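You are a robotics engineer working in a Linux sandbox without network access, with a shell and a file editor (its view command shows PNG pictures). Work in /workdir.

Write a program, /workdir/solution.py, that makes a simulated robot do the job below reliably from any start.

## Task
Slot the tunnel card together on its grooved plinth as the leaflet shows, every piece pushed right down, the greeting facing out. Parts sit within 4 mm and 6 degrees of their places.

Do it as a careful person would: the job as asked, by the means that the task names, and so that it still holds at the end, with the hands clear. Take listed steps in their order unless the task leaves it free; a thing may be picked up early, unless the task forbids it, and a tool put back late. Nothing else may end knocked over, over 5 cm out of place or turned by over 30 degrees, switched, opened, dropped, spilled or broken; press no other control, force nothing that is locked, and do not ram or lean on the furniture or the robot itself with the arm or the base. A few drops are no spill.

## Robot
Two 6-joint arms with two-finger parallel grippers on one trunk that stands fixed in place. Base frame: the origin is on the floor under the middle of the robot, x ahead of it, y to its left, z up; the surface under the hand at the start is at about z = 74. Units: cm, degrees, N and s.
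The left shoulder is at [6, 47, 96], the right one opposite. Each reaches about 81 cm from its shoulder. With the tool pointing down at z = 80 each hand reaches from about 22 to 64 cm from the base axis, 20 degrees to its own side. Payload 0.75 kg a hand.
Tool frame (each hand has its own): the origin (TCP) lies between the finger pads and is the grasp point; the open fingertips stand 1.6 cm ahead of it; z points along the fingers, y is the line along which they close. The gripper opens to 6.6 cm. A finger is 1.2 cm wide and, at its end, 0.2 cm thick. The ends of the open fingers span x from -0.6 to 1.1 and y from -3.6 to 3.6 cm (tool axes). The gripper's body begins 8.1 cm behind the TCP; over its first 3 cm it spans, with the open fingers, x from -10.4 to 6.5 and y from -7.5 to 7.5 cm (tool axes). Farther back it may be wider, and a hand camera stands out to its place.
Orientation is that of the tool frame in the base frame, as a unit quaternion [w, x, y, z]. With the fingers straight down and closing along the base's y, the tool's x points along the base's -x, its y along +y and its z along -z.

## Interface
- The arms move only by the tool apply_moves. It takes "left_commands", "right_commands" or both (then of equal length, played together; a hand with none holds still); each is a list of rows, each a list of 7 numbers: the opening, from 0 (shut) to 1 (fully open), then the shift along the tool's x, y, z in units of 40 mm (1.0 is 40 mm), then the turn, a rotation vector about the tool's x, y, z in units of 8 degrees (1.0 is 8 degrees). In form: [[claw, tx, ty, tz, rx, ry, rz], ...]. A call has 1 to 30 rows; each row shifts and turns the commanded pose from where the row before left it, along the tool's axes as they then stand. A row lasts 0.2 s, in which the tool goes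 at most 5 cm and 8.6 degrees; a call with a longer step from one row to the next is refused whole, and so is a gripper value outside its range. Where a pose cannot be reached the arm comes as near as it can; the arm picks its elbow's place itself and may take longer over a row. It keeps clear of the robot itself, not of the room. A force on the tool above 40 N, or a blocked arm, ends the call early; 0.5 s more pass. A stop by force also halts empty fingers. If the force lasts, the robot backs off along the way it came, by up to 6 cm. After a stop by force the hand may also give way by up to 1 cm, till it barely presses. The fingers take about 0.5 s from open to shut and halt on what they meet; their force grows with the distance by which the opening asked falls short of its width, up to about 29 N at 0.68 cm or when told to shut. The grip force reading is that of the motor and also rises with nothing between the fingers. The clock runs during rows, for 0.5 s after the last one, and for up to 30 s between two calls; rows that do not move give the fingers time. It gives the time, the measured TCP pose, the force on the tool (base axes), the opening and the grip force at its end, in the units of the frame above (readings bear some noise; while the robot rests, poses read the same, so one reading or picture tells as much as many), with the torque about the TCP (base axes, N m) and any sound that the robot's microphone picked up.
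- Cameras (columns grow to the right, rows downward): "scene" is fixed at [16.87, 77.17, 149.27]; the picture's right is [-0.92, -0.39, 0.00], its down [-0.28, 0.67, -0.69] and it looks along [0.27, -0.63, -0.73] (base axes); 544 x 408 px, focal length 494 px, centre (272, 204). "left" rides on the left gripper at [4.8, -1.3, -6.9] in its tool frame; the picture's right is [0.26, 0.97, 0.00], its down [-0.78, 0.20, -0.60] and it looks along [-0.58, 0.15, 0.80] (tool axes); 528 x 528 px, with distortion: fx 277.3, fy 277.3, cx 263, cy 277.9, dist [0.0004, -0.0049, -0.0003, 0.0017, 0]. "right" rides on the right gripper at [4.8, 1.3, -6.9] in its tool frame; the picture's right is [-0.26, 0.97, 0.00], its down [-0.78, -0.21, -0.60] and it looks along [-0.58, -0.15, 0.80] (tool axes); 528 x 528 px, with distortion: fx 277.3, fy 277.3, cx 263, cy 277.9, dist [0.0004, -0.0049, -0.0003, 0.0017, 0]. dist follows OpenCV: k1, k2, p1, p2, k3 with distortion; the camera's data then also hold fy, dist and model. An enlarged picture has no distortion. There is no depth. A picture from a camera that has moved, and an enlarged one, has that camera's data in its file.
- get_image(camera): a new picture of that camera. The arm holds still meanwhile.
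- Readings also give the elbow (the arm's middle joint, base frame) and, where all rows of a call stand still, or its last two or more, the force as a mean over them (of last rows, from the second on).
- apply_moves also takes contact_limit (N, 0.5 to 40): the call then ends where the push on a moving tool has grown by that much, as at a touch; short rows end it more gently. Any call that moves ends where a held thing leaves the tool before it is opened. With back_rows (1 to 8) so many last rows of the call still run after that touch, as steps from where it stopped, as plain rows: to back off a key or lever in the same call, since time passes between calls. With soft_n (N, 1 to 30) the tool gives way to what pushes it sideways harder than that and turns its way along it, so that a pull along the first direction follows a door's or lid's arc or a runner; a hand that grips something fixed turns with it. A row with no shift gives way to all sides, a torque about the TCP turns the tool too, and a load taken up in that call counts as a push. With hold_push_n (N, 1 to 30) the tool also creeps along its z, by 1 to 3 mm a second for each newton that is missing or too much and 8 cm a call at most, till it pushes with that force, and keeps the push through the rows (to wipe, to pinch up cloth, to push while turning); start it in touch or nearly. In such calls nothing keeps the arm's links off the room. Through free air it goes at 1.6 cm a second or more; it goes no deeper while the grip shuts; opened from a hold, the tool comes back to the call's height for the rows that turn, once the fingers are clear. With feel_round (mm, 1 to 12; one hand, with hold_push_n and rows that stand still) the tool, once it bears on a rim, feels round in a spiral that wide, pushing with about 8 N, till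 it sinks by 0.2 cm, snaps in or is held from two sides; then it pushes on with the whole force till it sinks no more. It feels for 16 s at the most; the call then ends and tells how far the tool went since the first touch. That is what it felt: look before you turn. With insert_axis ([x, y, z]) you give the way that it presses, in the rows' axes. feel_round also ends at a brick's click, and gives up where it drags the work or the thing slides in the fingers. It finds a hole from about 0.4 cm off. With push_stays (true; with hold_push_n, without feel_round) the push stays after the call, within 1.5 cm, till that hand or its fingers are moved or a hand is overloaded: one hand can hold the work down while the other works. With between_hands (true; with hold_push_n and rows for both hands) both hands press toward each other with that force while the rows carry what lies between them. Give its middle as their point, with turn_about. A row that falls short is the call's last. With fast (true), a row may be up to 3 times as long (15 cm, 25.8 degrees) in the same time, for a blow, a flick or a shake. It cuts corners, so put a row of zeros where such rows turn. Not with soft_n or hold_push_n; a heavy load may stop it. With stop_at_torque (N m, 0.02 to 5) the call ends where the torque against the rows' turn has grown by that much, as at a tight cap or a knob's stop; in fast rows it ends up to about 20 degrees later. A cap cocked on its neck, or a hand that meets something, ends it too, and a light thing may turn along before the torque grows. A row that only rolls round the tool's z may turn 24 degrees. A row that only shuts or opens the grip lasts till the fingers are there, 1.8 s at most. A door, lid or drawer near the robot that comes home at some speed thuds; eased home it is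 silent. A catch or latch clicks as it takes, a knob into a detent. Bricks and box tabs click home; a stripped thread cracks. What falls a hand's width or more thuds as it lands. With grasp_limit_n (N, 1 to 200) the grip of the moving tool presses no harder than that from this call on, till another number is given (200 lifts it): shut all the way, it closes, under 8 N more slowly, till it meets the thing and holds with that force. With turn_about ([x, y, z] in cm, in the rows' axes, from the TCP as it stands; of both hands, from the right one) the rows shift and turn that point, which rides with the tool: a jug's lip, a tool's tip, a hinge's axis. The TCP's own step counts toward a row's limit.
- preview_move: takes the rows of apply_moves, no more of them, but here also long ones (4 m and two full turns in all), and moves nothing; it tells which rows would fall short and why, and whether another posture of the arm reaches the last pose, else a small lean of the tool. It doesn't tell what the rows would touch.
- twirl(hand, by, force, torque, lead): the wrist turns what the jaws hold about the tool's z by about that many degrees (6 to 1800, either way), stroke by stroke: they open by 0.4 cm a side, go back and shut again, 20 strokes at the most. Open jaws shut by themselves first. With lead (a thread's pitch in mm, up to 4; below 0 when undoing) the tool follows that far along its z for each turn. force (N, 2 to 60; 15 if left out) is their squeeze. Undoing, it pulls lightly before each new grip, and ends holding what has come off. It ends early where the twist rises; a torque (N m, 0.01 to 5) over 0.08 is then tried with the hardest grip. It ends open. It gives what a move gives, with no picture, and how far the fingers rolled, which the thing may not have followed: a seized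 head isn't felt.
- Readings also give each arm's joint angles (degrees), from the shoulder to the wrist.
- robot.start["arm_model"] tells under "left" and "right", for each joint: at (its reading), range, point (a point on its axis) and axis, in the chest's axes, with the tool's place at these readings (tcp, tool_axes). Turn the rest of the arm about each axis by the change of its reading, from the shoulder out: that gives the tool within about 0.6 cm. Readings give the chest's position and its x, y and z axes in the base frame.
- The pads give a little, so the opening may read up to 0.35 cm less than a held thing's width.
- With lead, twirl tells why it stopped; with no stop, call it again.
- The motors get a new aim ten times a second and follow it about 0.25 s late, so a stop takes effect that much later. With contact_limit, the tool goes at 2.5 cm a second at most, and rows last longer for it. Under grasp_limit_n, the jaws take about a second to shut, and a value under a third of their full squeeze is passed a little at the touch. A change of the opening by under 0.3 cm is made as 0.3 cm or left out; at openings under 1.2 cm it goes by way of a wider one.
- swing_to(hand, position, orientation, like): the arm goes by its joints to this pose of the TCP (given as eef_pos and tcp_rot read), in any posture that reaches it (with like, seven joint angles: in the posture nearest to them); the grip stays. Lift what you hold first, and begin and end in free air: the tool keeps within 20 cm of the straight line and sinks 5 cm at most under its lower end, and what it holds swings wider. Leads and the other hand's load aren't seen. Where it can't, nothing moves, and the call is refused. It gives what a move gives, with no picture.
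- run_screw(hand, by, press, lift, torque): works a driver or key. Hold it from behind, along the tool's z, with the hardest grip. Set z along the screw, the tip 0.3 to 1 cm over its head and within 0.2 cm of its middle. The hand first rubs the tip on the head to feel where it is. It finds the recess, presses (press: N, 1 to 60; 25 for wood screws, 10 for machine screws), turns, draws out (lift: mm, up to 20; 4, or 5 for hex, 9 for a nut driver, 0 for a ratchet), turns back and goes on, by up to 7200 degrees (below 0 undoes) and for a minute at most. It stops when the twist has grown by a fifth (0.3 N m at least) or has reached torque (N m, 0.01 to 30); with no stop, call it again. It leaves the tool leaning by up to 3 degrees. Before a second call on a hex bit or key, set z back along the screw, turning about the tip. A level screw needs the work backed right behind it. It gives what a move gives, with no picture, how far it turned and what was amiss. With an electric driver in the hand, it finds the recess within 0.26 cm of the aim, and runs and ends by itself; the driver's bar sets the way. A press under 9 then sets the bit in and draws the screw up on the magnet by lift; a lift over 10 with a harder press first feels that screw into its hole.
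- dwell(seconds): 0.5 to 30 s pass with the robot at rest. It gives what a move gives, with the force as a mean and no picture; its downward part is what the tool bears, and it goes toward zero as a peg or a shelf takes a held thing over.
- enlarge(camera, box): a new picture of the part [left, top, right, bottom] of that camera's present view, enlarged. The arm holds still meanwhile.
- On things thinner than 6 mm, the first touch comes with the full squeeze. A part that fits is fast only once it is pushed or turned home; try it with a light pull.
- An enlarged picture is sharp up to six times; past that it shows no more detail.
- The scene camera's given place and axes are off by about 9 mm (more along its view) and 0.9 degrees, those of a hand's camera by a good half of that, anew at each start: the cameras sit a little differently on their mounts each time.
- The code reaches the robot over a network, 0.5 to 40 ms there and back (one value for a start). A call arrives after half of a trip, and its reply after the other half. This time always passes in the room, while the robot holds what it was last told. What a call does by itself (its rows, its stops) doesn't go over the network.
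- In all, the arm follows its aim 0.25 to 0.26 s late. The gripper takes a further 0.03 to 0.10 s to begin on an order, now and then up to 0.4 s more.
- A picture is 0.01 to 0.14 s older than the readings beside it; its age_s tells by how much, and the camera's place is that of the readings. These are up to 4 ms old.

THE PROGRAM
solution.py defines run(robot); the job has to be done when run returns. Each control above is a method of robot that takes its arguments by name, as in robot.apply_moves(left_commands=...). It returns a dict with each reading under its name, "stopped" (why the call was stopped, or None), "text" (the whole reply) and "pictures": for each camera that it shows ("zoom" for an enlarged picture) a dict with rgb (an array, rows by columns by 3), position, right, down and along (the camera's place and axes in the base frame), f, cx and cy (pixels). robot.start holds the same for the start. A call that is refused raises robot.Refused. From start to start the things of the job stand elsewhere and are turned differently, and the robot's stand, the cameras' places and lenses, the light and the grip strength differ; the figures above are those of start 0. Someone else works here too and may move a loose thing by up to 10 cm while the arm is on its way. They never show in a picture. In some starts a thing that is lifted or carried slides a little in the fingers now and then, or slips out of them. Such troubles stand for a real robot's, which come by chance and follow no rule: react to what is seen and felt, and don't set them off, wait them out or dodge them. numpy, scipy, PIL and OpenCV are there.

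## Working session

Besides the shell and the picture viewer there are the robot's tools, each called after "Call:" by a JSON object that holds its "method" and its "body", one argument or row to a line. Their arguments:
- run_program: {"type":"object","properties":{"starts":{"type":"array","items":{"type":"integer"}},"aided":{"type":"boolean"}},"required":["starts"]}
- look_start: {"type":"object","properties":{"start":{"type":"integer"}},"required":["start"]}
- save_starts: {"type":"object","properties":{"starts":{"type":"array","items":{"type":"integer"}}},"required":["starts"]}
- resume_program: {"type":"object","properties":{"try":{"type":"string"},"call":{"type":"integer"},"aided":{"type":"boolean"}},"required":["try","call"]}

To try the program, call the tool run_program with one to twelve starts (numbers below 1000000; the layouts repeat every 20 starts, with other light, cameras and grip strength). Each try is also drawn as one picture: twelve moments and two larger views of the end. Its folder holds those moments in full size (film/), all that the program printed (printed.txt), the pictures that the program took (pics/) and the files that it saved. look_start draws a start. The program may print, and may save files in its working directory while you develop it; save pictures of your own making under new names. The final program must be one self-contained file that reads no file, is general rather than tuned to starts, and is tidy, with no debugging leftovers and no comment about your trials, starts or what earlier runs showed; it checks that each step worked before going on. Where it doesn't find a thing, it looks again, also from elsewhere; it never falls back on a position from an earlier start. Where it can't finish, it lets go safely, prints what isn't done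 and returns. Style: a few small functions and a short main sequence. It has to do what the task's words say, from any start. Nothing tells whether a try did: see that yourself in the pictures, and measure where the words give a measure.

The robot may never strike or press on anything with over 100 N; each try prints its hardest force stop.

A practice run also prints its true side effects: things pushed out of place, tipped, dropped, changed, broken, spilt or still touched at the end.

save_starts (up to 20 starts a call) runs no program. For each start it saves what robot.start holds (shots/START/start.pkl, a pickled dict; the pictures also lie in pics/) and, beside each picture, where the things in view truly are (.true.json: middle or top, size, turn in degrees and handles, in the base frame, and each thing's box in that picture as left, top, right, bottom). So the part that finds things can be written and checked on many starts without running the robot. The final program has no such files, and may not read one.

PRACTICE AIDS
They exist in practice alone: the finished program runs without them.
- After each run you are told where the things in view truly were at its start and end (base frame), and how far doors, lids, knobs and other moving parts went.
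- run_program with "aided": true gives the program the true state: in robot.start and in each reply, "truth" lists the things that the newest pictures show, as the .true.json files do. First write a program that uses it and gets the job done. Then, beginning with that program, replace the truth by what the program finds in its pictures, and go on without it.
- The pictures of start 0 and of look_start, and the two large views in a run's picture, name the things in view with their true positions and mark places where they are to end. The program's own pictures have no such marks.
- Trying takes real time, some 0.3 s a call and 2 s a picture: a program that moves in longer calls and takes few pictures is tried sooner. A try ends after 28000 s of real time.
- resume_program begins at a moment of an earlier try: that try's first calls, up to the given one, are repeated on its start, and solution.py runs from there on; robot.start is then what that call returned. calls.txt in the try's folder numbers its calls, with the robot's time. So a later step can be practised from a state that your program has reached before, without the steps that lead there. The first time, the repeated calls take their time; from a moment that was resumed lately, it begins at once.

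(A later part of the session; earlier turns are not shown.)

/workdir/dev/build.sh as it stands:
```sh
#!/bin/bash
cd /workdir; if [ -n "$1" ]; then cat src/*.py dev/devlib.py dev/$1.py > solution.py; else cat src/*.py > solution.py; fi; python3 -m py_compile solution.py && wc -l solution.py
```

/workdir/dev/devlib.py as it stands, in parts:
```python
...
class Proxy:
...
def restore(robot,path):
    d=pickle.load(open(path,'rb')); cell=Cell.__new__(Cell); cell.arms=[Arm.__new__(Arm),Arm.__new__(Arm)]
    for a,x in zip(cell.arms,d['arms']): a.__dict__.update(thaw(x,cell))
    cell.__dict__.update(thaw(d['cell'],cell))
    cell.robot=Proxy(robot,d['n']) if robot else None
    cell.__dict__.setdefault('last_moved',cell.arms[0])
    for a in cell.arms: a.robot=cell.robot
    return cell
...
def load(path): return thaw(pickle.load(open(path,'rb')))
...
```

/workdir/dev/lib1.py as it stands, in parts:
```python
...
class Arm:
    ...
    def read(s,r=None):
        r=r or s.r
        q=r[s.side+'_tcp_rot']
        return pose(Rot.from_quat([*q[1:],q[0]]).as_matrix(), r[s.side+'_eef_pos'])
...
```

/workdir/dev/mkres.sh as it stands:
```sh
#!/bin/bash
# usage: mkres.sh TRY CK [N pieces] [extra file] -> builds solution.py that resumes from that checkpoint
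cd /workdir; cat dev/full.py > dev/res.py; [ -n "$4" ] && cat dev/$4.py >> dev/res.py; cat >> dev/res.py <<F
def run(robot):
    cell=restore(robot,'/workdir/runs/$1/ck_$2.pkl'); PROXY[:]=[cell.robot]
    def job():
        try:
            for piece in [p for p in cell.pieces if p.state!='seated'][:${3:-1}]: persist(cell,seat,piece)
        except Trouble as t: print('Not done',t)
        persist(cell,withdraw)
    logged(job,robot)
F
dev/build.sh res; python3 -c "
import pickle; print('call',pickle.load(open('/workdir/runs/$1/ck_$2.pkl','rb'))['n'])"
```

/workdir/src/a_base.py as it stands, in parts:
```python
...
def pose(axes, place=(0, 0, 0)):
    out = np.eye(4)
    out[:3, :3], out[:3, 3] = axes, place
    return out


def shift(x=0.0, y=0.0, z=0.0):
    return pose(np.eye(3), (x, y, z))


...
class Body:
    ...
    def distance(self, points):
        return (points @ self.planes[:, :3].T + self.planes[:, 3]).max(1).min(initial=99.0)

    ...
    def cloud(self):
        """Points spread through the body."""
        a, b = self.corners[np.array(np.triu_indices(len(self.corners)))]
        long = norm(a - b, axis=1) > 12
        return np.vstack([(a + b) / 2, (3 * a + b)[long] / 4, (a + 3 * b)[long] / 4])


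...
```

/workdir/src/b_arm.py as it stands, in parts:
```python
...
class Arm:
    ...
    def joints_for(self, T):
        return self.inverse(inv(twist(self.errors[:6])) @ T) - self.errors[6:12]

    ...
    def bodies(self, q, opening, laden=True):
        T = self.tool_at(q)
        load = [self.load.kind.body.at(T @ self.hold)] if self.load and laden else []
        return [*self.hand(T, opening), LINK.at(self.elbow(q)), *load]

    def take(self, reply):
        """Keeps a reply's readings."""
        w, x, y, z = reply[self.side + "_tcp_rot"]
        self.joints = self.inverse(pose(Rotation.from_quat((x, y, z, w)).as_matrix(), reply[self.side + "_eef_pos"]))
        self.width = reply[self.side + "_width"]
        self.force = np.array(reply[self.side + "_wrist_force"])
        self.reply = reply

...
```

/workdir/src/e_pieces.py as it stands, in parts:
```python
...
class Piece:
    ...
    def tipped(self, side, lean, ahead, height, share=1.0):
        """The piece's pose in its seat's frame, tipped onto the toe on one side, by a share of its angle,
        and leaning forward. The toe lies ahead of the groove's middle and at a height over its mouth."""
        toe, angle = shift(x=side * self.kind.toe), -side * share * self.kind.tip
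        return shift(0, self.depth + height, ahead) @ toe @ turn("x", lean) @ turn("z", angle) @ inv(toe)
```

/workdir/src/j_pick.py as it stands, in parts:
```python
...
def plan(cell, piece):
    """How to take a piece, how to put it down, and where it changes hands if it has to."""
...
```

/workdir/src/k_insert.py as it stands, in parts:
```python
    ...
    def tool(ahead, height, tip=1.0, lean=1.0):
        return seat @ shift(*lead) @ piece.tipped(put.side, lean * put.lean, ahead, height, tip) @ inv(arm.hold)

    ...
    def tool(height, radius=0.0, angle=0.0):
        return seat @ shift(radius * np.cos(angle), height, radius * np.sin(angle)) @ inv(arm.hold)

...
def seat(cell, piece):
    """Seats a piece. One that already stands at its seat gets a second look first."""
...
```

```bash
cd /workdir; grep -n "== left strip" -A48 runs/039_start70/log.txt | cut -c1-330; echo ======; grep -n "== greeting" -A36 runs/039_start67/log.txt | cut -c1-330
```

```text
75:== left strip waiting l-0.6/+10c l-0.6/+10c 0.45 0 0 0 415
76-L 0.73 [-0.05 -0.2  -0.01  0.26 -0.09  0.01]
77-L 0.95 [-0.    0.05  0.03  0.27 -0.1   0.04]
78-closed [-0.06 -0.02  0.1 ] 0.12 424
79-P 0.86 [-0.02 -0.03  0.01] P 0.87 [-0.01  0.01 -0.01] 0.67 0.68 0.68 d [-0.05 -0.03  0.01  0.5  -0.01 -0.2 ] at [ 0.02  2.94 -0.16  0.84  0.13 -0.25] 434
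80-[ 0.03  1.55 -0.04][ 0.02  1.11 -0.07][ 0.11  0.97 -0.02][-0.05  0.56 -0.07][-0.04  0.29 -0.02][-0.05  0.13  0.05]P 0.86 [ 0.01  0.   -0.01] 0.71 0.71 0.71 d [ 0.01 -0.02 -0.01 -0.15 -0.24  1.25] at [ 0.01  0.12  0.09 -0.49 -0.37  1.41] 445
81-c [-0.02  0.04  0.02]P 0.86 [-0.  0. -0.] 0.57 0.55 d [ 0.02 -0.03 -0.01 -0.31  0.16 -0.22] INSPECT [ 0.02 -0.01 -0.    0.02 -0.05 -0.03] seated 449
82-CHECKPOINT right 449
83-
84-== right strip waiting l+0.6/-10h l+0.6/-10h 0.45 0 0 0 449
85-L 0.71 [-0.06 -0.22  0.    0.31 -0.11  0.03]
86-L 0.59 [ 0.    0.05  0.03  0.37 -0.11  0.05]
87-closed [-0.05  0.   -0.01] 0.12 457
88-P 0.8 [ 0.01  0.02 -0.05] P 0.87 [-0.   -0.01  0.04] 0.72 0.72 0.72 d [ 0.02 -0.02  0.   -0.13  0.06 -0.09] at [-0.12  2.69  0.1  -0.53  0.07  0.08] 466
89-[-0.04  1.59 -0.01][-0.01  1.18  0.06][-0.01  0.67  0.06][0.01 0.4  0.02][-0.03  0.02  0.  ]P 0.86 [-0. -0.  0.] 0.74 0.74 0.74 d [ 0.02 -0.01 -0.    0.06 -0.12  0.04] at [-0.    0.04 -0.05  0.45  0.15 -0.  ] 477
90-c [-0.01  0.02 -0.02]P 0.8 [-0. -0.  0.] 0.78 0.79 d [-0.04  0.01 -0.01  0.05  0.16  0.02] INSPECT [-0.04  0.01  0.01 -0.04  0.01 -0.02] seated 481
91-CHECKPOINT orang 481
92-
93-== orange butterfly waiting l-0.9/-45h l-0.9/-45h 0.46 -1 8 0 481
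94-L 0.75 [-0.01 -0.21 -0.03  0.23 -0.09  0.1 ]
95-L 0.49 [-0.    0.02 -0.02  0.17 -0.04  0.06]
96-closed [-0.02 -0.02  0.03] 0.12 491
97-P 0.71 [0.04 0.03 0.02] P 0.65 [-0.02  0.02 -0.  ] 0.58 0.65 0.66 d [ 0.07 -0.17 -0.02  0.37  0.21 -3.11] at [-0.04  2.47 -0.59  8.84  0.56  5.04] 501
98- 7,3,-35 12,2,-35 9,2,-32 2,1,-25 -7,-1,-6 -8,-3,-1 -4,-4,11 -4,-5,14 -5,-6,39 -6,-7,42 -6,-4,46 -0,-6,58|9,-43,53|3,-57,28|1,-70,21|-2,-70,-1|-6,-73,-3|-4,-79,-5P 0.71 [-0.08 -0.02 -0.12] 0.64 0.64 0.65 d [ 0.03  0.02  0.   -0.51 -0.03 -0.08] at [ 0.    0.44  0.04 -0.87  0.07 -0.17] 525
99-|-7,-121,-23CATCH True
100-P 0.64 [ 0.02  0.07 -0.2 ] 0.58 0.58 d [ 0.04  0.07  0.01  1.24 -0.03 -0.56] INSPECT [0.04 0.07 0.01 0.04 0.06 0.01] seated 529
101-CHECKPOINT blue 529
102-
103-== blue butterfly waiting r+0.9/+55c r+0.9/+55c 0.09 1 8 0 529
104-L 0.73 [-0.02 -0.17 -0.02  0.25  0.   -0.06]
105-L 0.56 [ 0.01  0.04 -0.03  0.69 -0.01  0.05]
106-closed [-0.1   0.02  0.06] 0.12 539
107-P 0.77 [ 0.04  0.01 -0.06] P 0.76 [-0.   -0.01  0.  ] 0.71 0.71 0.71 d [-0.08  0.05  0.01 -0.48  0.33 -0.92] at [-0.12  2.48 -0.37  7.68  1.18 -8.59] 547
108- -16,-1,-29 -9,1,-14 -4,1,-9 -1,-2,-5 5,-1,1 2,-8,16 2,-8,17 6,-10,18 12,-14,28|-2,-46,24|-5,-63,21|-5,-67,20|-3,-98,23|2,-111,19|6,-116,20P 0.75 [ 0.02 -0.08 -0.29] 0.65 0.66 0.66 d [-0.05 -0.   -0.01 -0.48  0.27 -0.28] at [ 0.06  0.04  0.01 -0.75  1.11  0.1 ] 566
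109-|-8,-121,15CATCH True
110-P 0.76 [-0.02  0.03  0.11] 0.49 0.54 d [-0.04  0.14  0.    2.1  -0.01  0.82] INSPECT [-0.04  0.13  0.   -0.04  0.15  0.  ] seated 570
111-CHECKPOINT greet 570
112-
113-== greeting plaque waiting l+1.0/-5h l+1.0/-5h 0.76 1 8 0 570
114-L 0.76 [-0.03 -0.16 -0.03  0.33 -0.01  0.14]
115-L 0.72 [-0.    0.04  0.04  0.06 -0.21  0.03]
116-closed [ 0.01  0.   -0.03] 0.08 582
117-P 0.78 [-0.01 -0.    0.01] 
118-RAISED play < travel < bring < put_in < seat < seat < persist 588
119-Setback: the left arm was held up: stopped in row 5 (left hand): the force on the tool passed its limit at 46 N (the readings are from after the stop); the commanded pose is now the measured one.
120-board [ 41.07  19.04 -91.84] 0.68
121-CHECKPOINT greet2 600
122-
123-== greeting plaque held l+1.0/-5h l+1.0/-5h 0.54 1 8 0 600
======
106:== greeting plaque waiting l+1.0/-5h l+1.0/-5h 0.76 1 8 0 515
107-L 0.77 [ 0.02 -0.06 -0.06  0.32  0.15 -0.11]
108-L 0.84 [-0.01  0.04  0.02  0.11 -0.24  0.02]
109-closed [-0.05 -0.02 -0.02] 0.09 527
110-P 0.79 [-0.03 -0.03  0.03] P 0.78 [-0.01  0.02  0.  ] 0.90 0.89 0.89 d [-0.05  0.01  0.   -0.19  0.39 -0.22] at [ 0.02  3.05 -0.44  8.12  1.12 -4.71] 535
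111- 1,-2,-30 11,-3,-32 13,0,-26 10,-0,-14 11,-2,-6 2,-4,16 2,-2,20 -2,-4,28 1,-4,36 2,-5,43 5,-4,51|12,-7,41|17,-9,28|26,-7,19CATCH False
112-P 0.78 [0.03 0.03 0.06] 0.91 0.91 0.91 d [ 0.02  0.04 -0.01 -0.2  -0.06  0.82] at [ 0.39  2.79  0.13 -0.34 -0.58 -3.29] 557
113- 4,0,-34 13,2,-31 13,2,-26 12,2,-18 11,2,-14 14,-1,-2 8,-0,17 8,-1,22 8,0,34 -3,-1,50|2,-2,36|13,-3,20|14,-5,9CATCH False
114-P 0.78 [0.03 0.   0.02] 0.95 0.95 0.95 d [-0.01  0.04  0.    0.09 -0.01  1.16] at [ 0.37  2.84  0.16  0.12 -0.4  -2.98] 576
115- -5,3,-31 2,5,-26 7,4,-22 11,4,-12 11,4,3 8,2,18 8,4,26 7,2,33 5,3,39 4,1,50 3,1,64|10,0,46|17,-3,34|23,-4,21CATCH False
116-P 0.78 [-0.01  0.03  0.09] 0.90 0.90 0.90 d [ 0.   -0.02  0.   -0.06 -0.09  0.73] at [ 0.52  2.86  0.25  0.13 -0.79 -3.19] 595
117- 12,-0,-35 19,-1,-32 20,-1,-28 17,0,-18 8,-3,3 -3,-3,16 -3,-3,19 2,-2,28 2,-3,35 1,-4,43 -1,-1,50 -1,-2,68|6,-2,48|14,-5,36|24,-5,14CATCH False
118-P 0.78 [0.03 0.02 0.04] 0.90 0.90 0.90 d [ 0.01  0.02 -0.    0.06  0.15  0.94] at [ 0.51  2.82  0.17 -0.19 -0.92 -2.39] 616
119-
120-RAISED find_groove < put_in < seat < seat < persist < run < <lambda> 616
121-Setback: the greeting plaque does not find its groove.
122-board [ 40.9   19.08 -91.05] 0.69
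123-CHECKPOINT greet2 629
124-
125:== greeting plaque held l+1.1/-2h l+1.1/-2h 0.6 1 8 0 629
126-P 0.84 [-0.03 -0.01  0.05] P 0.69 [-0.01  0.01 -0.  ] 0.92 0.92 0.92 d [-0.02 -0.    0.01  0.12 -0.15  0.15] at [-0.1   2.45 -0.52  8.26  0.23 -5.03] 636
127- -2,2,-30 10,2,-32 16,2,-26 18,2,-17 8,0,-1 1,1,13 -0,1,16 -7,1,28 -3,-0,39 -3,3,47 3,2,61|11,1,51|21,-3,32|33,-2,16CATCH False
128-P 0.73 [0.04 0.06 0.11] 0.73 0.73 0.73 d [ 0.03  0.01 -0.01 -0.25 -0.    0.38] at [ 0.4   2.93  0.27 -0.97 -0.76 -3.38] 657
129- 10,-1,-33 18,-1,-30 16,1,-28 17,2,-23 11,1,-16 -4,-1,11 -1,2,16 -0,2,25 2,3,34 1,-0,42 2,-0,48 7,-2,55|14,-3,41|17,-5,30|19,-18,11|29,-11,15CATCH False
130-P 0.73 [0.03 0.01 0.04] 0.73 0.73 0.73 d [ 0.02  0.03 -0.01 -0.13  0.25  1.53] at [ 0.61  2.84  0.12  0.3  -0.73  0.38] 681
131- -2,-1,-23 2,-3,-24 10,-4,-7 9,-4,1 10,-7,11 -3,-3,31 -2,-3,37 -1,-4,49 1,-2,58|15,-5,46|21,-6,25|25,-7,10CATCH False
132-P 0.73 [0.02 0.06 0.06] 0.79 0.80 0.80 d [-0.02  0.04  0.01  0.11 -0.22  1.05] at [ 0.47  2.78  0.23  0.01 -0.96 -2.98] 698
133- 10,-1,-35 15,0,-37 16,0,-33 16,-1,-31 13,0,-25 7,-2,-1 -2,-2,13 -6,-3,25 -7,-3,31 -8,-3,37 -5,-2,46 -4,-3,54|8,-4,40|15,-5,31|27,-6,8CATCH False
134-P 0.73 [0.05 0.05 0.13] 0.88 0.88 0.88 d [ 0.    0.01  0.01 -0.09  0.14  0.97] at [ 0.45  2.79  0.05 -0.06 -0.64 -2.2 ] 721
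135-
136-RAISED find_groove < put_in < seat < seat < persist < run < <lambda> 721
137-Setback: the greeting plaque does not find its groove.
138-board [ 40.88  19.09 -91.05] 0.58
139-CHECKPOINT greet3 733
140-
141-RAISED plan < w < put_in < seat < seat < persist < run 733
142-Setback: no way to seat the greeting plaque.
143-board [ 40.89  19.11 -91.1 ] 0.7
144-CHECKPOINT greet4 741
145-
146-RAISED plan < w < put_in < seat < seat < persist < run 741
147-Setback: no way to seat the greeting plaque.
148-board [ 40.86  19.1  -91.04] 0.66
149-CHECKPOINT greet5 749
150-
151-RAISED plan < w < put_in < seat < seat < persist < run 749
152-Setback: no way to seat the greeting plaque.
153-board [ 40.91  19.1  -91.1 ] 0.62
154-CHECKPOINT greet6 759
155-
156-RAISED plan < w < put_in < seat < seat < persist < run 759
157-Setback: no way to seat the greeting plaque.
158-
159-RAISED persist < run < <lambda> < logged < run < <module> < _run_code 759
160-Not done: greeting plaque
161-[-0.    1.21 -0.14][-0.16  1.22 -0.29][-0.04  0.51  0.08][-0.1   0.52  0.01][-0.15  0.41  0.  ][-0.22  0.12  0.09][-0.22  0.11  0.1 ]REPORT yel 0.14 pur 0.10 gre 0.10 pin 0.10 whi 0.10 lef 0.06 rig 0.11 ora 0.00 blu 0.14 gre 41.93
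```

```bash
cd /workdir; cat dev/sh.py; sed -n '438,452p' runs/039_start61/calls.txt | cut -c1-420; grep -n "== orange" -A4 runs/039_start61/log.txt | cut -c1-300; ls runs/039_start61 | tr '\n' ' ' | cut -c1-600; ls runs/039_start61/pics | tail -5; sed -n '585,590p' runs/039_start70/calls.txt | cut -c1-420
```

```text
exec(open('/workdir/dev/off.py').read())
# usage: sh.py run first last [size]
R=glob.glob(f'runs/{sys.argv[1]}*')[0]; a,b=int(sys.argv[2]),int(sys.argv[3]); z=int(sys.argv[4]) if len(sys.argv)>4 else 330; ims=[]
for k in range(a,b+1):
    if os.path.exists(f'{R}/v{k}.pkl'):
        v=load(f'{R}/v{k}.pkl'); up=v.camera[:3,:3].T@(0,0,1); n=int(round(np.arctan2(up[0],-up[1])/np.pi*2))
        im=np.rot90(cv2.resize(v.rgb.astype('uint8'),(z,z),interpolation=cv2.INTER_AREA),n).copy(); cv2.putText(im,str(k),(4,16),0,.6,(0,255,0),2); ims.append(im)
stack(ims,cols=min(len(ims),max(1,1400//z)))
438 963.6 s enlarge
439 970.3 s apply_moves
440 971.8 s apply_moves
441 973.1 s apply_moves
442 974.6 s apply_moves
443 976.1 s apply_moves
444 977.2 s apply_moves
445 979.0 s apply_moves
446 989.9 s apply_moves
447 990.6 s apply_moves
448 991.4 s swing_to
449 992.1 s apply_moves
450 992.9 s swing_to
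451 993.8 s apply_moves
452 994.6 s swing_to
90:== orange butterfly waiting l-0.9/-45h l-0.9/-45h 0.35 -1 8 0 435
91-L 0.75 [-0.02 -0.05 -0.02  0.15 -0.07 -0.05]
92-L 0.58 [-0.    0.03 -0.03  2.65 -0.06 -0.04]
93-closed [-0.08 -0.13  0.01] 0.1 444
94-
calls.txt ck_green.pkl ck_left.pkl ck_orang.pkl ck_pink.pkl ck_purpl.pkl ck_right.pkl ck_white.pkl ck_yello.pkl film film.png log.txt pics printed.txt solution.py truth.txt v10.pkl v105.pkl v112.pkl v114.pkl v118.pkl v12.pkl v126.pkl v133.pkl v139.pkl v14.pkl v141.pkl v145.pkl v148.pkl v156.pkl v16.pkl v160.pkl v161.pkl v177.pkl v178.pkl v18.pkl v182.pkl v186.pkl v195.pkl v199.pkl v20.pkl v200.pkl v215.pkl v216.pkl v220.pkl v225.pkl v234.pkl v238.pkl v239.pkl v24.pkl v26.pkl v260.pkl v261.pkl v265.pkl v269.pkl v279.pkl v28.pkl v284.pkl v285.pkl v30.pkl v302.pkl v303.pkl v307.pkl v312.pkl v32.p
485_zoom.png
489_zoom.json
489_zoom.png
521_scene.json
521_scene.png
585 1108.8 s enlarge
586 1116.0 s apply_moves
587 1117.4 s apply_moves
588 1118.2 s swing_to
589 1119.9 s apply_moves
590 1132.2 s apply_moves
```

```bash
cd /workdir; cat > dev/t20.py <<'E'
exec(open('/workdir/dev/off.py').read())
cell=restore(None,'runs/039_start61/ck_orang.pkl'); p=cell.pieces[7]
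t,put,H=plan(cell,p); a=t.arm
v=load('runs/039_start61/v438.pkl')
for T in (p.pose@t.tool@shift(z=-3),p.pose@t.tool,p.pose@shift(y=2.7)@t.tool): print(a.joints_for(T),a.sag,T[:3,3])
cell=restore(None,'runs/039_start70/ck_greet.pkl'); p=cell.pieces[9]
t,put,H=plan(cell,p); a=t.arm
for T in (p.pose@t.tool@shift(z=-3),p.pose@t.tool,p.pose@shift(y=2.7)@t.tool,cell.plinth@p.seat@p.tipped(put.side,put.lean,-0.3,1.2)@put.tool): print(a.joints_for(T),a.sag,T[:3,3])
E
python3 dev/t20.py; tail -3 runs/039_start61/printed.txt | cut -c1-300
```

```text
[ 62.66  52.31  62.25  40.79  31.71 -56.11] [-0.09 -2.03 -0.55  0.11  0.42 -0.03] [ 32.37 -15.24  83.15]
[ 63.69  58.93  53.31  37.6   32.91 -51.89] [-0.09 -2.03 -0.55  0.11  0.42 -0.03] [ 32.34 -17.36  81.03]
[ 63.7   56.24  53.2   35.06  35.14 -48.85] [-0.09 -2.03 -0.55  0.11  0.42 -0.03] [ 32.34 -17.36  83.73]
[ 49.39  56.5   43.99   1.82  77.67 -42.21] [ 0.45 -0.51  0.4   0.31 -0.07 -0.05] [43.7   1.52 82.33]
[ 49.56  59.28  44.33   1.86  74.54 -42.23] [ 0.45 -0.51  0.4   0.31 -0.07 -0.05] [43.69  1.26 79.34]
[ 49.56  57.35  42.87   1.8   77.92 -42.02] [ 0.45 -0.51  0.4   0.31 -0.07 -0.05] [43.69  1.26 82.04]
[ 56.31  18.2  113.12 -10.82  46.04 -29.49] [ 0.45 -0.51  0.4   0.31 -0.07 -0.05] [29.78 15.63 83.15]
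Not done: orange butterfly, blue butterfly, greeting plaque
Not done: taking the hands away
yel 0.01 pur 0.01 gre 0.01 pin 0.01 whi 0.08 lef 0.07 rig 0.08 ora 30.59 blu 9.81 gre 20.78
```

View /workdir/runs/039_start61/film.png

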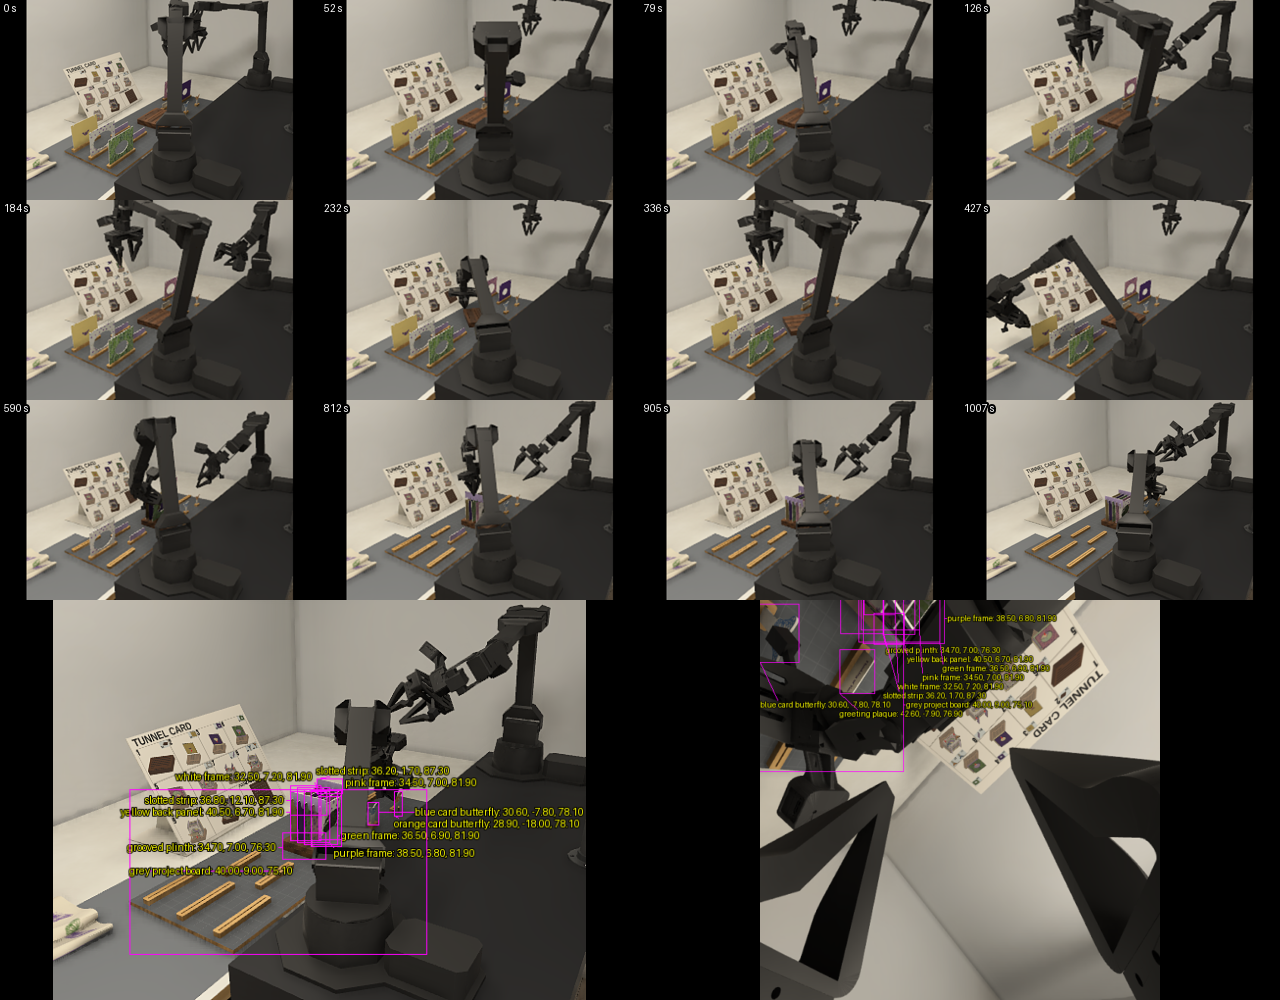

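```bash
cd /workdir; cat > dev/x12.py <<'E'
_call=Proxy.__getattr__
def ga(s,name):
    f=_call(s,name)
    def call(**kw):
        r=f(**kw)
        if 'hand out' in r.get('text','') or r.get('stopped'): print('Not done TEXT',s.n,r['text'][:420].replace('\n',' '),[a.joints for a in CELL[0].arms],[a.aim for a in CELL[0].arms]); s.bad=getattr(s,'bad',0)+1 if 'bad' in s.__dict__ else 1
        if s.__dict__.get('bad',0)>=2: raise KeyError
        return r
    return call
Proxy.__getattr__=ga
E
dev/mkres.sh 039_start61 orang 1 x12
```

```text
1616 solution.py
call 435
```

Call:
{"method": "resume_program", "body": {
  "try": "039_start61",
  "call": 435
}}

```text
start 61: the program ran to its end; ended at 1045 s after 46 calls; force stops 0; side effects: none; picture: runs/040_start61/film.png
truly, at the start (base frame, cm): grooved plinth middle [37.3, 6.7, 76.3], turned 90.0 degrees; yellow back panel middle [50.9, 40.5, 80.7], turned -91.0 degrees; purple frame middle [39.6, -22.8, 80.7], turned -91.0 degrees; green frame middle [31.6, 41.0, 80.7], turned -91.0 degrees; pink frame middle [49.1, -23.1, 80.7], turned -91.0 degrees; white frame middle [41.1, 40.8, 80.7], turned -91.0 degrees; slotted strip middle [45.5, 25.6, 76.8], turned -91.0 degrees; slotted strip middle [36.0, 25.9, 76.8], turned -91.0 degrees; orange card butterfly middle [30.4, -19.8, 78.1], turned -91.0 degrees; blue card butterfly middle [30.7, -7.8, 78.1], turned -91.0 degrees; greeting plaque middle [42.7, -7.9, 76.9], turned -91.0 degrees; grey project board middle [40.1, 9.0, 75.1], turned -91.0 degrees
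truly, at the end (base frame, cm): grooved plinth middle [34.8, 6.9, 76.3], turned -93.0 degrees; yellow back panel middle [40.6, 6.6, 81.9], turned -93.0 degrees; purple frame middle [38.6, 6.7, 81.9], turned -93.0 degrees; green frame middle [36.6, 6.8, 81.9], turned -94.0 degrees; pink frame middle [34.6, 7.0, 81.9], turned -93.0 degrees; white frame middle [32.6, 7.1, 81.9], turned -93.0 degrees; slotted strip middle [36.9, 12.0, 87.3], turned -3.0 degrees; slotted strip middle [36.3, 1.7, 87.3], turned 177.0 degrees; orange card butterfly middle [30.8, 12.4, 79.3], turned -93.0 degrees; blue card butterfly middle [30.6, -7.8, 78.1], turned -91.0 degrees; greeting plaque middle [42.6, -7.9, 76.9], turned -91.0 degrees
```

```bash
cd /workdir; cat > dev/x13.py <<'E'
def run(robot):
    cell=restore(robot,'/workdir/runs/039_start61/ck_orang.pkl')
    print(robot.start['text'][:600])
    for a in cell.arms: a.take(robot.start); a.aim=a.command=a.joints; a.opening=a.width; print(a.joints,a.tool[:3,3])
    L,R=cell.arms
    for a,b in ((L,R),(R,L)):
        pts=np.vstack([x.cloud() for x in b.bodies(b.joints,b.width)]); print([round(x.distance(pts),1) for x in a.bodies(a.joints,a.width)])
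    for a in cell.arms:
        for d in ((0,0,1),(0,0,-1),(0,1,0),(0,-1,0),(1,0,0),(-1,0,0)):
            w=a.tool[:3,:3].T@d*0.25
            r=robot.preview_move(**{a.side+'_commands':[[0,*w.tolist(),0,0,0]]*3}); print(a.side,d,r['text'][:230])
E
dev/build.sh x13
```

```text
1539 solution.py
```

Call:
{"method": "resume_program", "body": {
  "try": "039_start61",
  "call": 447
}}

```text
start 61: the program ran to its end; ended at 991 s after 12 calls; force stops 0; side effects: fly orange is still touched; picture: runs/041_start61/film.png
truly, at the start (base frame, cm): grooved plinth middle [37.3, 6.7, 76.3], turned 90.0 degrees; yellow back panel middle [50.9, 40.5, 80.7], turned -91.0 degrees; purple frame middle [39.6, -22.8, 80.7], turned -91.0 degrees; green frame middle [31.6, 41.0, 80.7], turned -91.0 degrees; pink frame middle [49.1, -23.1, 80.7], turned -91.0 degrees; white frame middle [41.1, 40.8, 80.7], turned -91.0 degrees; slotted strip middle [45.5, 25.6, 76.8], turned -91.0 degrees; slotted strip middle [36.0, 25.9, 76.8], turned -91.0 degrees; orange card butterfly middle [30.4, -19.8, 78.1], turned -91.0 degrees; blue card butterfly middle [30.7, -7.8, 78.1], turned -91.0 degrees; greeting plaque middle [42.7, -7.9, 76.9], turned -91.0 degrees; grey project board middle [40.1, 9.0, 75.1], turned -91.0 degrees
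truly, at the end (base frame, cm): grooved plinth middle [34.7, 7.0, 76.3], turned -93.0 degrees; yellow back panel middle [40.5, 6.7, 81.9], turned -93.0 degrees; purple frame middle [38.5, 6.8, 81.9], turned -93.0 degrees; green frame middle [36.5, 6.9, 81.9], turned -93.0 degrees; pink frame middle [34.5, 7.0, 81.9], turned -93.0 degrees; white frame middle [32.5, 7.2, 81.9], turned -93.0 degrees; slotted strip middle [36.8, 12.1, 87.3], turned -3.0 degrees; slotted strip middle [36.2, 1.7, 87.3], turned 177.0 degrees; orange card butterfly middle [29.9, -19.8, 80.2], turned -93.0 degrees; blue card butterfly middle [30.6, -7.8, 78.1], turned -92.0 degrees; greeting plaque middle [42.6, -7.9, 76.9], turned -92.0 degrees; grey project board middle [40.0, 9.0, 75.1], turned -92.0 degrees
time: 990.6
left_eef_pos: [29.88, -17.39, 82.77]
left_tcp_rot: [0.265, 0.666, 0.647, -0.259]
left_wrist_force: [3.8, -8.0, -5.8]
left_moment: [-0.1, -0.09, 0.08]
left_width: 0.1
left_finger_force: 33.1
left_joint angles: [64.7, 55.4, 0.0, 56.0, 33.4, 32.6, -49.6]
left_elbow: [17.99, 21.59, 108.19]
left hand out of reach, approached as far as the arm can: row 1 (row 1: the arm would meet the other arm; short by 1.1 cm and 0.0 degrees)
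right_eef_pos: [24.05, -4.52, 105.77]
right_tcp_rot: [0.434, 0.223, 0.86, 0.147]
right_wrist_force: [0.2, 1.4, 4.4]
right_moment: [-0.19, 0.04, -0.23]
right_width
[ 64.71  55.32  56.01  33.37  32.55 -49.57] [ 31.65 -17.15  83.09]
[ 87.48  12.09  90.89 -56.11  77.13 130.15] [ 24.65  -2.62 106.7 ]
[np.float64(15.2), np.float64(14.9), np.float64(12.3), np.float64(9.4), np.float64(2.5), np.float64(12.8), np.float64(2.2)]
[np.float64(3.4), np.float64(3.4), np.float64(6.3), np.float64(9.1), np.float64(8.2), np.float64(5.3), np.float64(12.1)]
left (0, 0, 1) left hand would fall short: row 1, 2, 3 (row 1: the arm would meet the other arm; short by 1.0 cm and 0.0 degrees; another posture of the arm reaches the last pose)
left (0, 0, -1) every row is in reach
left (0, 1, 0) every row is in reach
left (0, -1, 0) left hand would fall short: row 1, 2 (row 1: the arm would meet the other arm; short by 0.9 cm and 0.0 degrees; another posture of the arm reaches the last pose)
left (1, 0, 0) every row is in reach
left (-1, 0, 0) every row is in reach
right (0, 0, 1) every row is in reach
right (0, 0, -1) right hand would fall short: row 1, 2, 3 (row 1: the arm would meet the other arm; short by 1.0 cm and 0.0 degrees; no clear posture reaches the last pose from here)
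right (0, 1, 0) right hand would fall short: row 1, 2, 3 (row 1: the arm would meet the other arm; short by 1.0 cm and 0.0 degrees; no clear posture reaches the last pose from here)
right (0, -1, 0) every row is in reach
right (1, 0, 0) every row is in reach
right (-1, 0, 0) every row is in reach
```

```bash
cd /workdir; grep -E "^(57[0-9]|58[0-9]|59[0-9]|60[0-9]) " runs/039_start70/truth.txt | cut -c1-500; sed -n '123,135p' runs/039_start70/log.txt | cut -c1-300; sed -n '106,115p' runs/039_start65/log.txt | cut -c1-300;  grep -E "^(48[0-9]|49[0-9]|5[0-9][0-9]) " runs/039_start65/truth.txt | sed -E 's/(purple|green|pink|white|orange|greeti|grey p|tunnel)[^;]*;?//g' | cut -c1-300
```

```text
570 groove [35.8, 16.8, 76.3] -93.0 0; yellow [41.6, 16.5, 81.9] -93.0 0; purple [39.6, 16.7, 81.9] -93.0 0; green  [37.6, 16.8, 81.9] -93.0 0; pink f [35.6, 16.9, 81.9] -93.0 0; white  [33.6, 16.9, 81.9] -93.0 0; slotte [37.8, 21.9, 87.3] -3.0 0; slotte [37.4, 11.6, 87.3] 177.0 0; orange [31.9, 22.3, 79.3] -93.0 0; blue c [31.4, 11.8, 79.3] -92.0 0; greeti [43.1, 2.5, 76.9] -91.0 0; grey p [40.5, 19.4, 75.1] -91.0 0; tunnel [71.6, 13.6, 87.3] -93.0 0
574 groove [35.8, 16.8, 76.3] -93.0 0; yellow [41.6, 16.5, 81.9] -93.0 0; purple [39.6, 16.7, 81.9] -93.0 0; green  [37.6, 16.8, 81.9] -93.0 0; pink f [35.6, 16.9, 81.9] -93.0 0; white  [33.6, 16.9, 81.9] -93.0 0; slotte [37.8, 21.9, 87.3] -3.0 0; slotte [37.4, 11.6, 87.3] 177.0 0; orange [31.9, 22.3, 79.3] -93.0 0; blue c [31.4, 11.8, 79.3] -92.0 0; greeti [43.1, 2.5, 76.9] -91.0 0; grey p [40.5, 19.4, 75.1] -91.0 0; tunnel [71.6, 13.6, 87.3] -93.0 0
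585 groove [35.8, 16.8, 76.3] -93.0 0; yellow [41.6, 16.5, 81.9] -93.0 0; purple [39.6, 16.7, 81.9] -93.0 0; green  [37.6, 16.8, 81.9] -93.0 0; pink f [35.6, 16.9, 81.9] -93.0 0; white  [33.6, 16.9, 81.9] -93.0 0; slotte [37.8, 21.9, 87.3] -3.0 0; slotte [37.4, 11.6, 87.3] 177.0 0; orange [31.9, 22.3, 79.3] -93.0 0; blue c [31.4, 11.8, 79.3] -92.0 0; greeti [43.2, 2.4, 79.5] -91.0 1; grey p [40.5, 19.4, 75.1] -91.0 0; tunnel [71.6, 13.6, 87.3] -93.0 0
594 groove [34.5, 17.1, 76.3] -89.0 0; yellow [40.0, 17.2, 81.9] -89.0 3; purple [38.0, 17.2, 81.9] -89.0 3; green  [36.0, 17.2, 81.9] -89.0 3; pink f [34.0, 17.1, 81.9] -89.0 3; white  [32.0, 17.1, 81.9] -89.0 3; slotte [35.7, 22.4, 87.3] 0.0 0; slotte [35.8, 12.0, 87.3] -180.0 0; orange [30.1, 22.3, 79.3] -89.0 3; blue c [30.2, 11.8, 79.3] -89.0 3; greeti [30.6, 34.2, 109.2] -2.0 11; grey p [40.5, 19.4, 75.1] -91.0 0; tunnel [71.6, 13.6, 87.3] -93.0 0
596 groove [34.5, 17.1, 76.3] -89.0 0; yellow [40.0, 17.2, 81.9] -89.0 3; purple [38.0, 17.2, 81.9] -89.0 3; green  [36.0, 17.2, 81.9] -89.0 3; pink f [34.0, 17.1, 81.9] -89.0 3; white  [32.0, 17.1, 81.9] -89.0 3; slotte [35.7, 22.4, 87.3] 0.0 0; slotte [35.8, 12.0, 87.3] -180.0 0; orange [30.1, 22.3, 79.3] -89.0 3; blue c [30.2, 11.8, 79.3] -89.0 3; greeti [23.3, 40.9, 100.1] -71.0 52; grey p [40.5, 19.4, 75.1] -91.0 0; tunnel [71.6, 13.6, 87.3] -93.0 0
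599 groove [34.5, 17.1, 76.3] -89.0 0; yellow [40.0, 17.2, 81.9] -89.0 3; purple [38.0, 17.2, 81.9] -89.0 3; green  [36.0, 17.2, 81.9] -89.0 3; pink f [34.0, 17.1, 81.9] -89.0 3; white  [32.0, 17.1, 81.9] -89.0 3; slotte [35.7, 22.4, 87.3] 0.0 0; slotte [35.8, 12.0, 87.3] -180.0 0; orange [30.1, 22.3, 79.3] -89.0 3; blue c [30.2, 11.8, 79.3] -89.0 3; greeti [31.1, 34.3, 109.0] -2.0 11; grey p [40.5, 19.4, 75.1] -91.0 0
602 groove [34.5, 17.1, 76.3] -89.0 0; yellow [40.0, 17.2, 81.9] -89.0 3; purple [38.0, 17.2, 81.9] -89.0 3; green  [36.0, 17.2, 81.9] -89.0 3; pink f [34.0, 17.1, 81.9] -89.0 3; white  [32.0, 17.1, 81.9] -89.0 3; slotte [35.7, 22.4, 87.3] 0.0 0; slotte [35.8, 12.0, 87.3] -180.0 0; orange [30.1, 22.3, 79.3] -89.0 3; blue c [30.2, 11.8, 79.3] -89.0 3; greeti [31.1, 34.3, 109.1] -2.0 11; grey p [40.5, 19.4, 75.1] -91.0 0
607 groove [34.5, 17.1, 76.3] -89.0 0; yellow [40.0, 17.2, 81.9] -89.0 3; purple [38.0, 17.2, 81.9] -89.0 3; green  [36.0, 17.2, 81.9] -89.0 3; pink f [34.0, 17.1, 81.9] -89.0 3; white  [32.0, 17.1, 81.9] -89.0 3; slotte [35.7, 22.4, 87.3] 0.0 0; slotte [35.8, 12.0, 87.3] -180.0 0; orange [30.1, 22.3, 79.3] -89.0 3; blue c [30.2, 11.8, 79.3] -89.0 3; greeti [28.1, 17.2, 80.7] -87.0 17; grey p [40.5, 19.4, 75.1] -91.0 0; tunnel [71.6, 13.6, 87.3] -93.0 0
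608 groove [34.5, 17.1, 76.3] -89.0 0; yellow [40.0, 17.2, 81.9] -89.0 3; purple [38.0, 17.2, 81.9] -89.0 3; green  [36.0, 17.2, 81.9] -89.0 3; pink f [34.0, 17.1, 81.9] -89.0 3; white  [32.0, 17.1, 81.9] -89.0 3; slotte [35.7, 22.4, 87.3] 0.0 0; slotte [35.8, 12.0, 87.3] -180.0 0; orange [30.1, 22.3, 79.3] -89.0 3; blue c [30.2, 11.8, 79.3] -89.0 3; greeti [28.1, 17.2, 80.7] -87.0 17; grey p [40.5, 19.4, 75.1] -91.0 0; tunnel [71.6, 13.6, 87.3] -93.0 0
== greeting plaque held l+1.0/-5h l+1.0/-5h 0.54 1 8 0 600
P 0.86 [-0.02 -0.03  0.02] P 0.56 [0.02 0.01 0.03] 0.35 0.59 0.88 d [  0.08  -0.06  -0.01  -0.29  -0.01 -10.32] at [ -0.67   2.64  -0.04   7.64   1.21 -15.47] 608
 5,5,-33 11,3,-31 12,3,-26 8,3,-10 1,4,3 -0,0,12 3,1,25 4,3,39 5,3,50|9,2,39|14,-0,24|23,0,7CATCH False
P 0.54 [0.01 0.04 0.06] 0.76 0.78 0.78 d [ 0.02  0.05  0.01 -0.02 -0.12  0.52] at [ 0.36  3.04  0.1   0.41 -0.85 -3.83] 627
 11,6,-31 23,7,-35 19,6,-31 15,6,-22 9,4,-10 8,4,2 0,8,10 2,6,16 2,5,29 0,8,41 0,8,49 0,5,57|12,4,32|18,0,21|18,-7,-1CATCH False
P 0.55 [0.03 0.01 0.05] 0.79 0.80 0.81 d [ 0.01 -0.04 -0.02 -0.18  0.2   2.83] at [ 0.29  2.83  0.01  0.43 -0.74 -1.55] 647
 10,1,-31 14,1,-30 7,-1,-24 7,-1,-10 -8,-9,3|-20,-37,3|-13,-50,7|-2,-65,1|3,-70,-3|4,-66,-1|5,-51,0P 0.56 [0.19 0.01 0.56] 0.81 0.80 0.79 d [-0.02 -0.02 -0.04  0.69  0.53  1.37] at [-0.08  0.63 -0.06  1.   -0.01  1.52] 663
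|21,-117,-18CATCH True
P 0.56 [-0.03  0.03 -0.18] 0.90 0.89 d [ 0.07  0.05 -0.    0.68  0.06 -0.08] INSPECT [ 0.07  0.06  0.    0.07  0.05 -0.01] seated 667
REPORT yel 0.20 t3 pur 0.20[-0.04 -0.2   0.  ] t3 gre 0.21[-0.07 -0.2   0.  ] t3 pin 0.22[ 0.09 -0.2   0.  ] t2 whi 0.21[ 0.06 -0.2   0.  ] t2 lef 0.41[-0.04 -0.41 -0.  ] rig 0.40[ 0.09 -0.39 -0.  ] ora 0.11 t3 blu 0.12 t3 gre 0.14
== greeting plaque waiting r+1.0/-0h r+1.0/-0h 0.6 1 8 0 527
L 0.77 [-0.05  0.01 -0.06  0.27 -0.1   0.04]
L 0.94 [ 0.02  0.08  0.04  0.4   0.2  -0.09]
closed [-0.01 -0.12 -0.  ] 0.07 539
P 0.75 [ 0.01 -0.03 -0.01] P 0.77 [0.   0.03 0.01] 0.82 0.81 0.81 d [-0.13  0.02  0.01 -0.02 -0.04  0.4 ] at [ 0.28  2.61 -0.34  7.9   0.19 -4.36] 547
 3,6,-21 -5,7,-20 -7,8,-18 -8,6,-14 -7,5,-10 -4,6,-2 -1,4,16 10,-7,23|-2,-34,26|-1,-50,29|-1,-65,22|-3,-78,19|1,-79,20|2,-87,16P 0.7 [0.01 0.   0.06] 0.81 0.81 0.81 d [-0.   -0.03  0.01 -0.06 -0.19 -0.04] at [ 0.03  0.3   0.01 -0.51 -0.35  0.33] 569
|-3,-120,7CATCH True
P 0.69 [-0.05  0.08  0.23] 1.00 1.00 d [ 0.    0.15  0.02  1.97 -0.08  0.26] INSPECT [0.   0.14 0.02 0.   0.17 0.03] seated 573
REPORT yel 0.30[ 0.08 -0.29  0.  ] t3 pur 0.30[ 0.04 -0.29  0.  ] t3 gre 0.32[ 0.1 -0.3  0. ] t3 pin 0.31[ 0.06 -0.31  0.  ] t3 whi 0.21[ 0.03 -0.21  0.  ] t3 lef 0.44[ 0.02 -0.44 -0.  ] rig 0.46[ 0.07 -0.46 -0.  ] ora 0.04 blu 0.11 gre 0.04
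480 groove [34.8, 0.8, 76.3] -88.0 0; yellow [40.6, 1.0, 81.9] -88.0 0;     slotte [36.8, -4.3, 87.3] -178.0 0; slotte [36.4, 6.0, 87.3] 2.0 0;  blue c [32.6, -12.6, 78.1] -90.0 0;   
484 groove [34.9, 0.7, 76.3] -88.0 0; yellow [40.7, 0.9, 81.9] -88.0 0;     slotte [36.9, -4.4, 87.3] -178.0 0; slotte [36.5, 5.9, 87.3] 2.0 0;  blue c [32.6, -12.6, 78.1] -90.0 0;   
488 groove [34.9, 0.7, 76.3] -88.0 0; yellow [40.7, 0.9, 81.9] -88.0 0;     slotte [36.9, -4.4, 87.3] -178.0 0; slotte [36.5, 5.9, 87.3] 2.0 0;  blue c [32.6, -12.6, 78.1] -90.0 0;  
496 groove [34.9, 0.7, 76.3] -88.0 0; yellow [40.7, 0.9, 81.9] -88.0 0;     slotte [36.9, -4.4, 87.3] -178.0 0; slotte [36.5, 5.9, 87.3] 2.0 0;  blue c [32.6, -12.6, 80.9] -89.0 1;   
500 groove [34.9, 0.7, 76.3] -88.0 0; yellow [40.7, 0.9, 81.9] -88.0 0;     slotte [36.9, -4.4, 87.3] -178.0 0; slotte [36.5, 5.9, 87.3] 2.0 0;  blue c [30.9, -5.2, 81.3] -87.0 9;   
501 groove [34.9, 0.7, 76.3] -88.0 0; yellow [40.7, 0.9, 81.9] -88.0 0;     slotte [36.9, -4.4, 87.3] -178.0 0; slotte [36.5, 5.9, 87.3] 2.0 0;  blue c [30.9, -5.2, 81.3] -87.0 9;   
522 groove [35.0, 0.6, 76.3] -87.0 0; yellow [40.6, 0.9, 81.9] -87.0 3;     slotte [36.6, -4.5, 87.3] -177.0 0; slotte [36.1, 5.8, 87.3] 3.0 0;  blue c [31.2, -4.8, 79.6] -87.0 1;   
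523 groove [35.0, 0.6, 76.3] -87.0 0; yellow [40.6, 0.9, 81.9] -87.0 3;     slotte [36.6, -4.5, 87.3] -177.0 0; slotte [36.1, 5.8, 87.3] 3.0 0;  blue c [31.2, -4.8, 79.6] -87.0 1;   
527 groove [35.2, 0.8, 76.3] -87.0 0; yellow [40.8, 1.0, 81.9] -87.0 3;     slotte [36.8, -4.4, 87.3] -177.0 0; slotte [36.2, 5.9, 87.3] 4.0 0;  blue c [31.3, -4.7, 79.3] -87.0 0;   
531 groove [35.2, 0.8, 76.3] -87.0 0; yellow [40.8, 1.0, 81.9] -87.0 3;     slotte [36.8, -4.4, 87.3] -177.0 0; slotte [36.2, 5.9, 87.3] 4.0 0;  blue c [31.3, -4.7, 79.3] -87.0 0;   
542 groove [35.2, 0.8, 76.3] -87.0 0; yellow [40.8, 1.0, 81.9] -87.0 3;     slotte [36.8, -4.4, 87.3] -177.0 0; slotte [36.2, 5.9, 87.3] 4.0 0;  blue c [31.3, -4.7, 79.3] -87.0 0;   
546 groove [35.2, 0.8, 76.3] -87.0 0; yellow [40.8, 1.0, 81.9] -87.0 3;     slotte [36.8, -4.4, 87.3] -177.0 0; slotte [36.2, 5.9, 87.3] 4.0 0;  blue c [31.3, -4.7, 79.3] -87.0 0;   
547 groove [35.2, 0.8, 76.3] -87.0 0; yellow [40.8, 1.0, 81.9] -87.0 3;     slotte [36.8, -4.4, 87.3] -177.0 0; slotte [36.2, 5.9, 87.3] 4.0 0;  blue c [31.3, -4.7, 79.3] -87.0 0;   
568 groove [35.2, 0.7, 76.3] -87.0 0; yellow [40.7, 1.0, 81.9] -87.0 3;     slotte [36.8, -4.4, 87.3] -176.0 0; slotte [36.2, 5.9, 87.3] 4.0 0;  blue c [31.3, -4.7, 79.3] -86.0 0;   
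569 groove [35.2, 0.7, 76.3] -87.0 0; yellow [40.8, 1.0, 81.9] -87.0 3;     slotte [36.8, -4.4, 87.3] -176.0 0; slotte [36.2, 5.9, 87.3] 4.0 0;  blue c [31.3, -4.7, 79.3] -86.0 0;   
573 groove [35.3, 0.8, 76.3] -86.0 0; yellow [40.8, 1.1, 81.9] -86.0 3;     slotte [37.0, -4.3, 87.3] -176.0 0; slotte [36.3, 6.0, 87.3] 4.0 0;  blue c [31.4, -4.7, 79.3] -86.0 0;   
```

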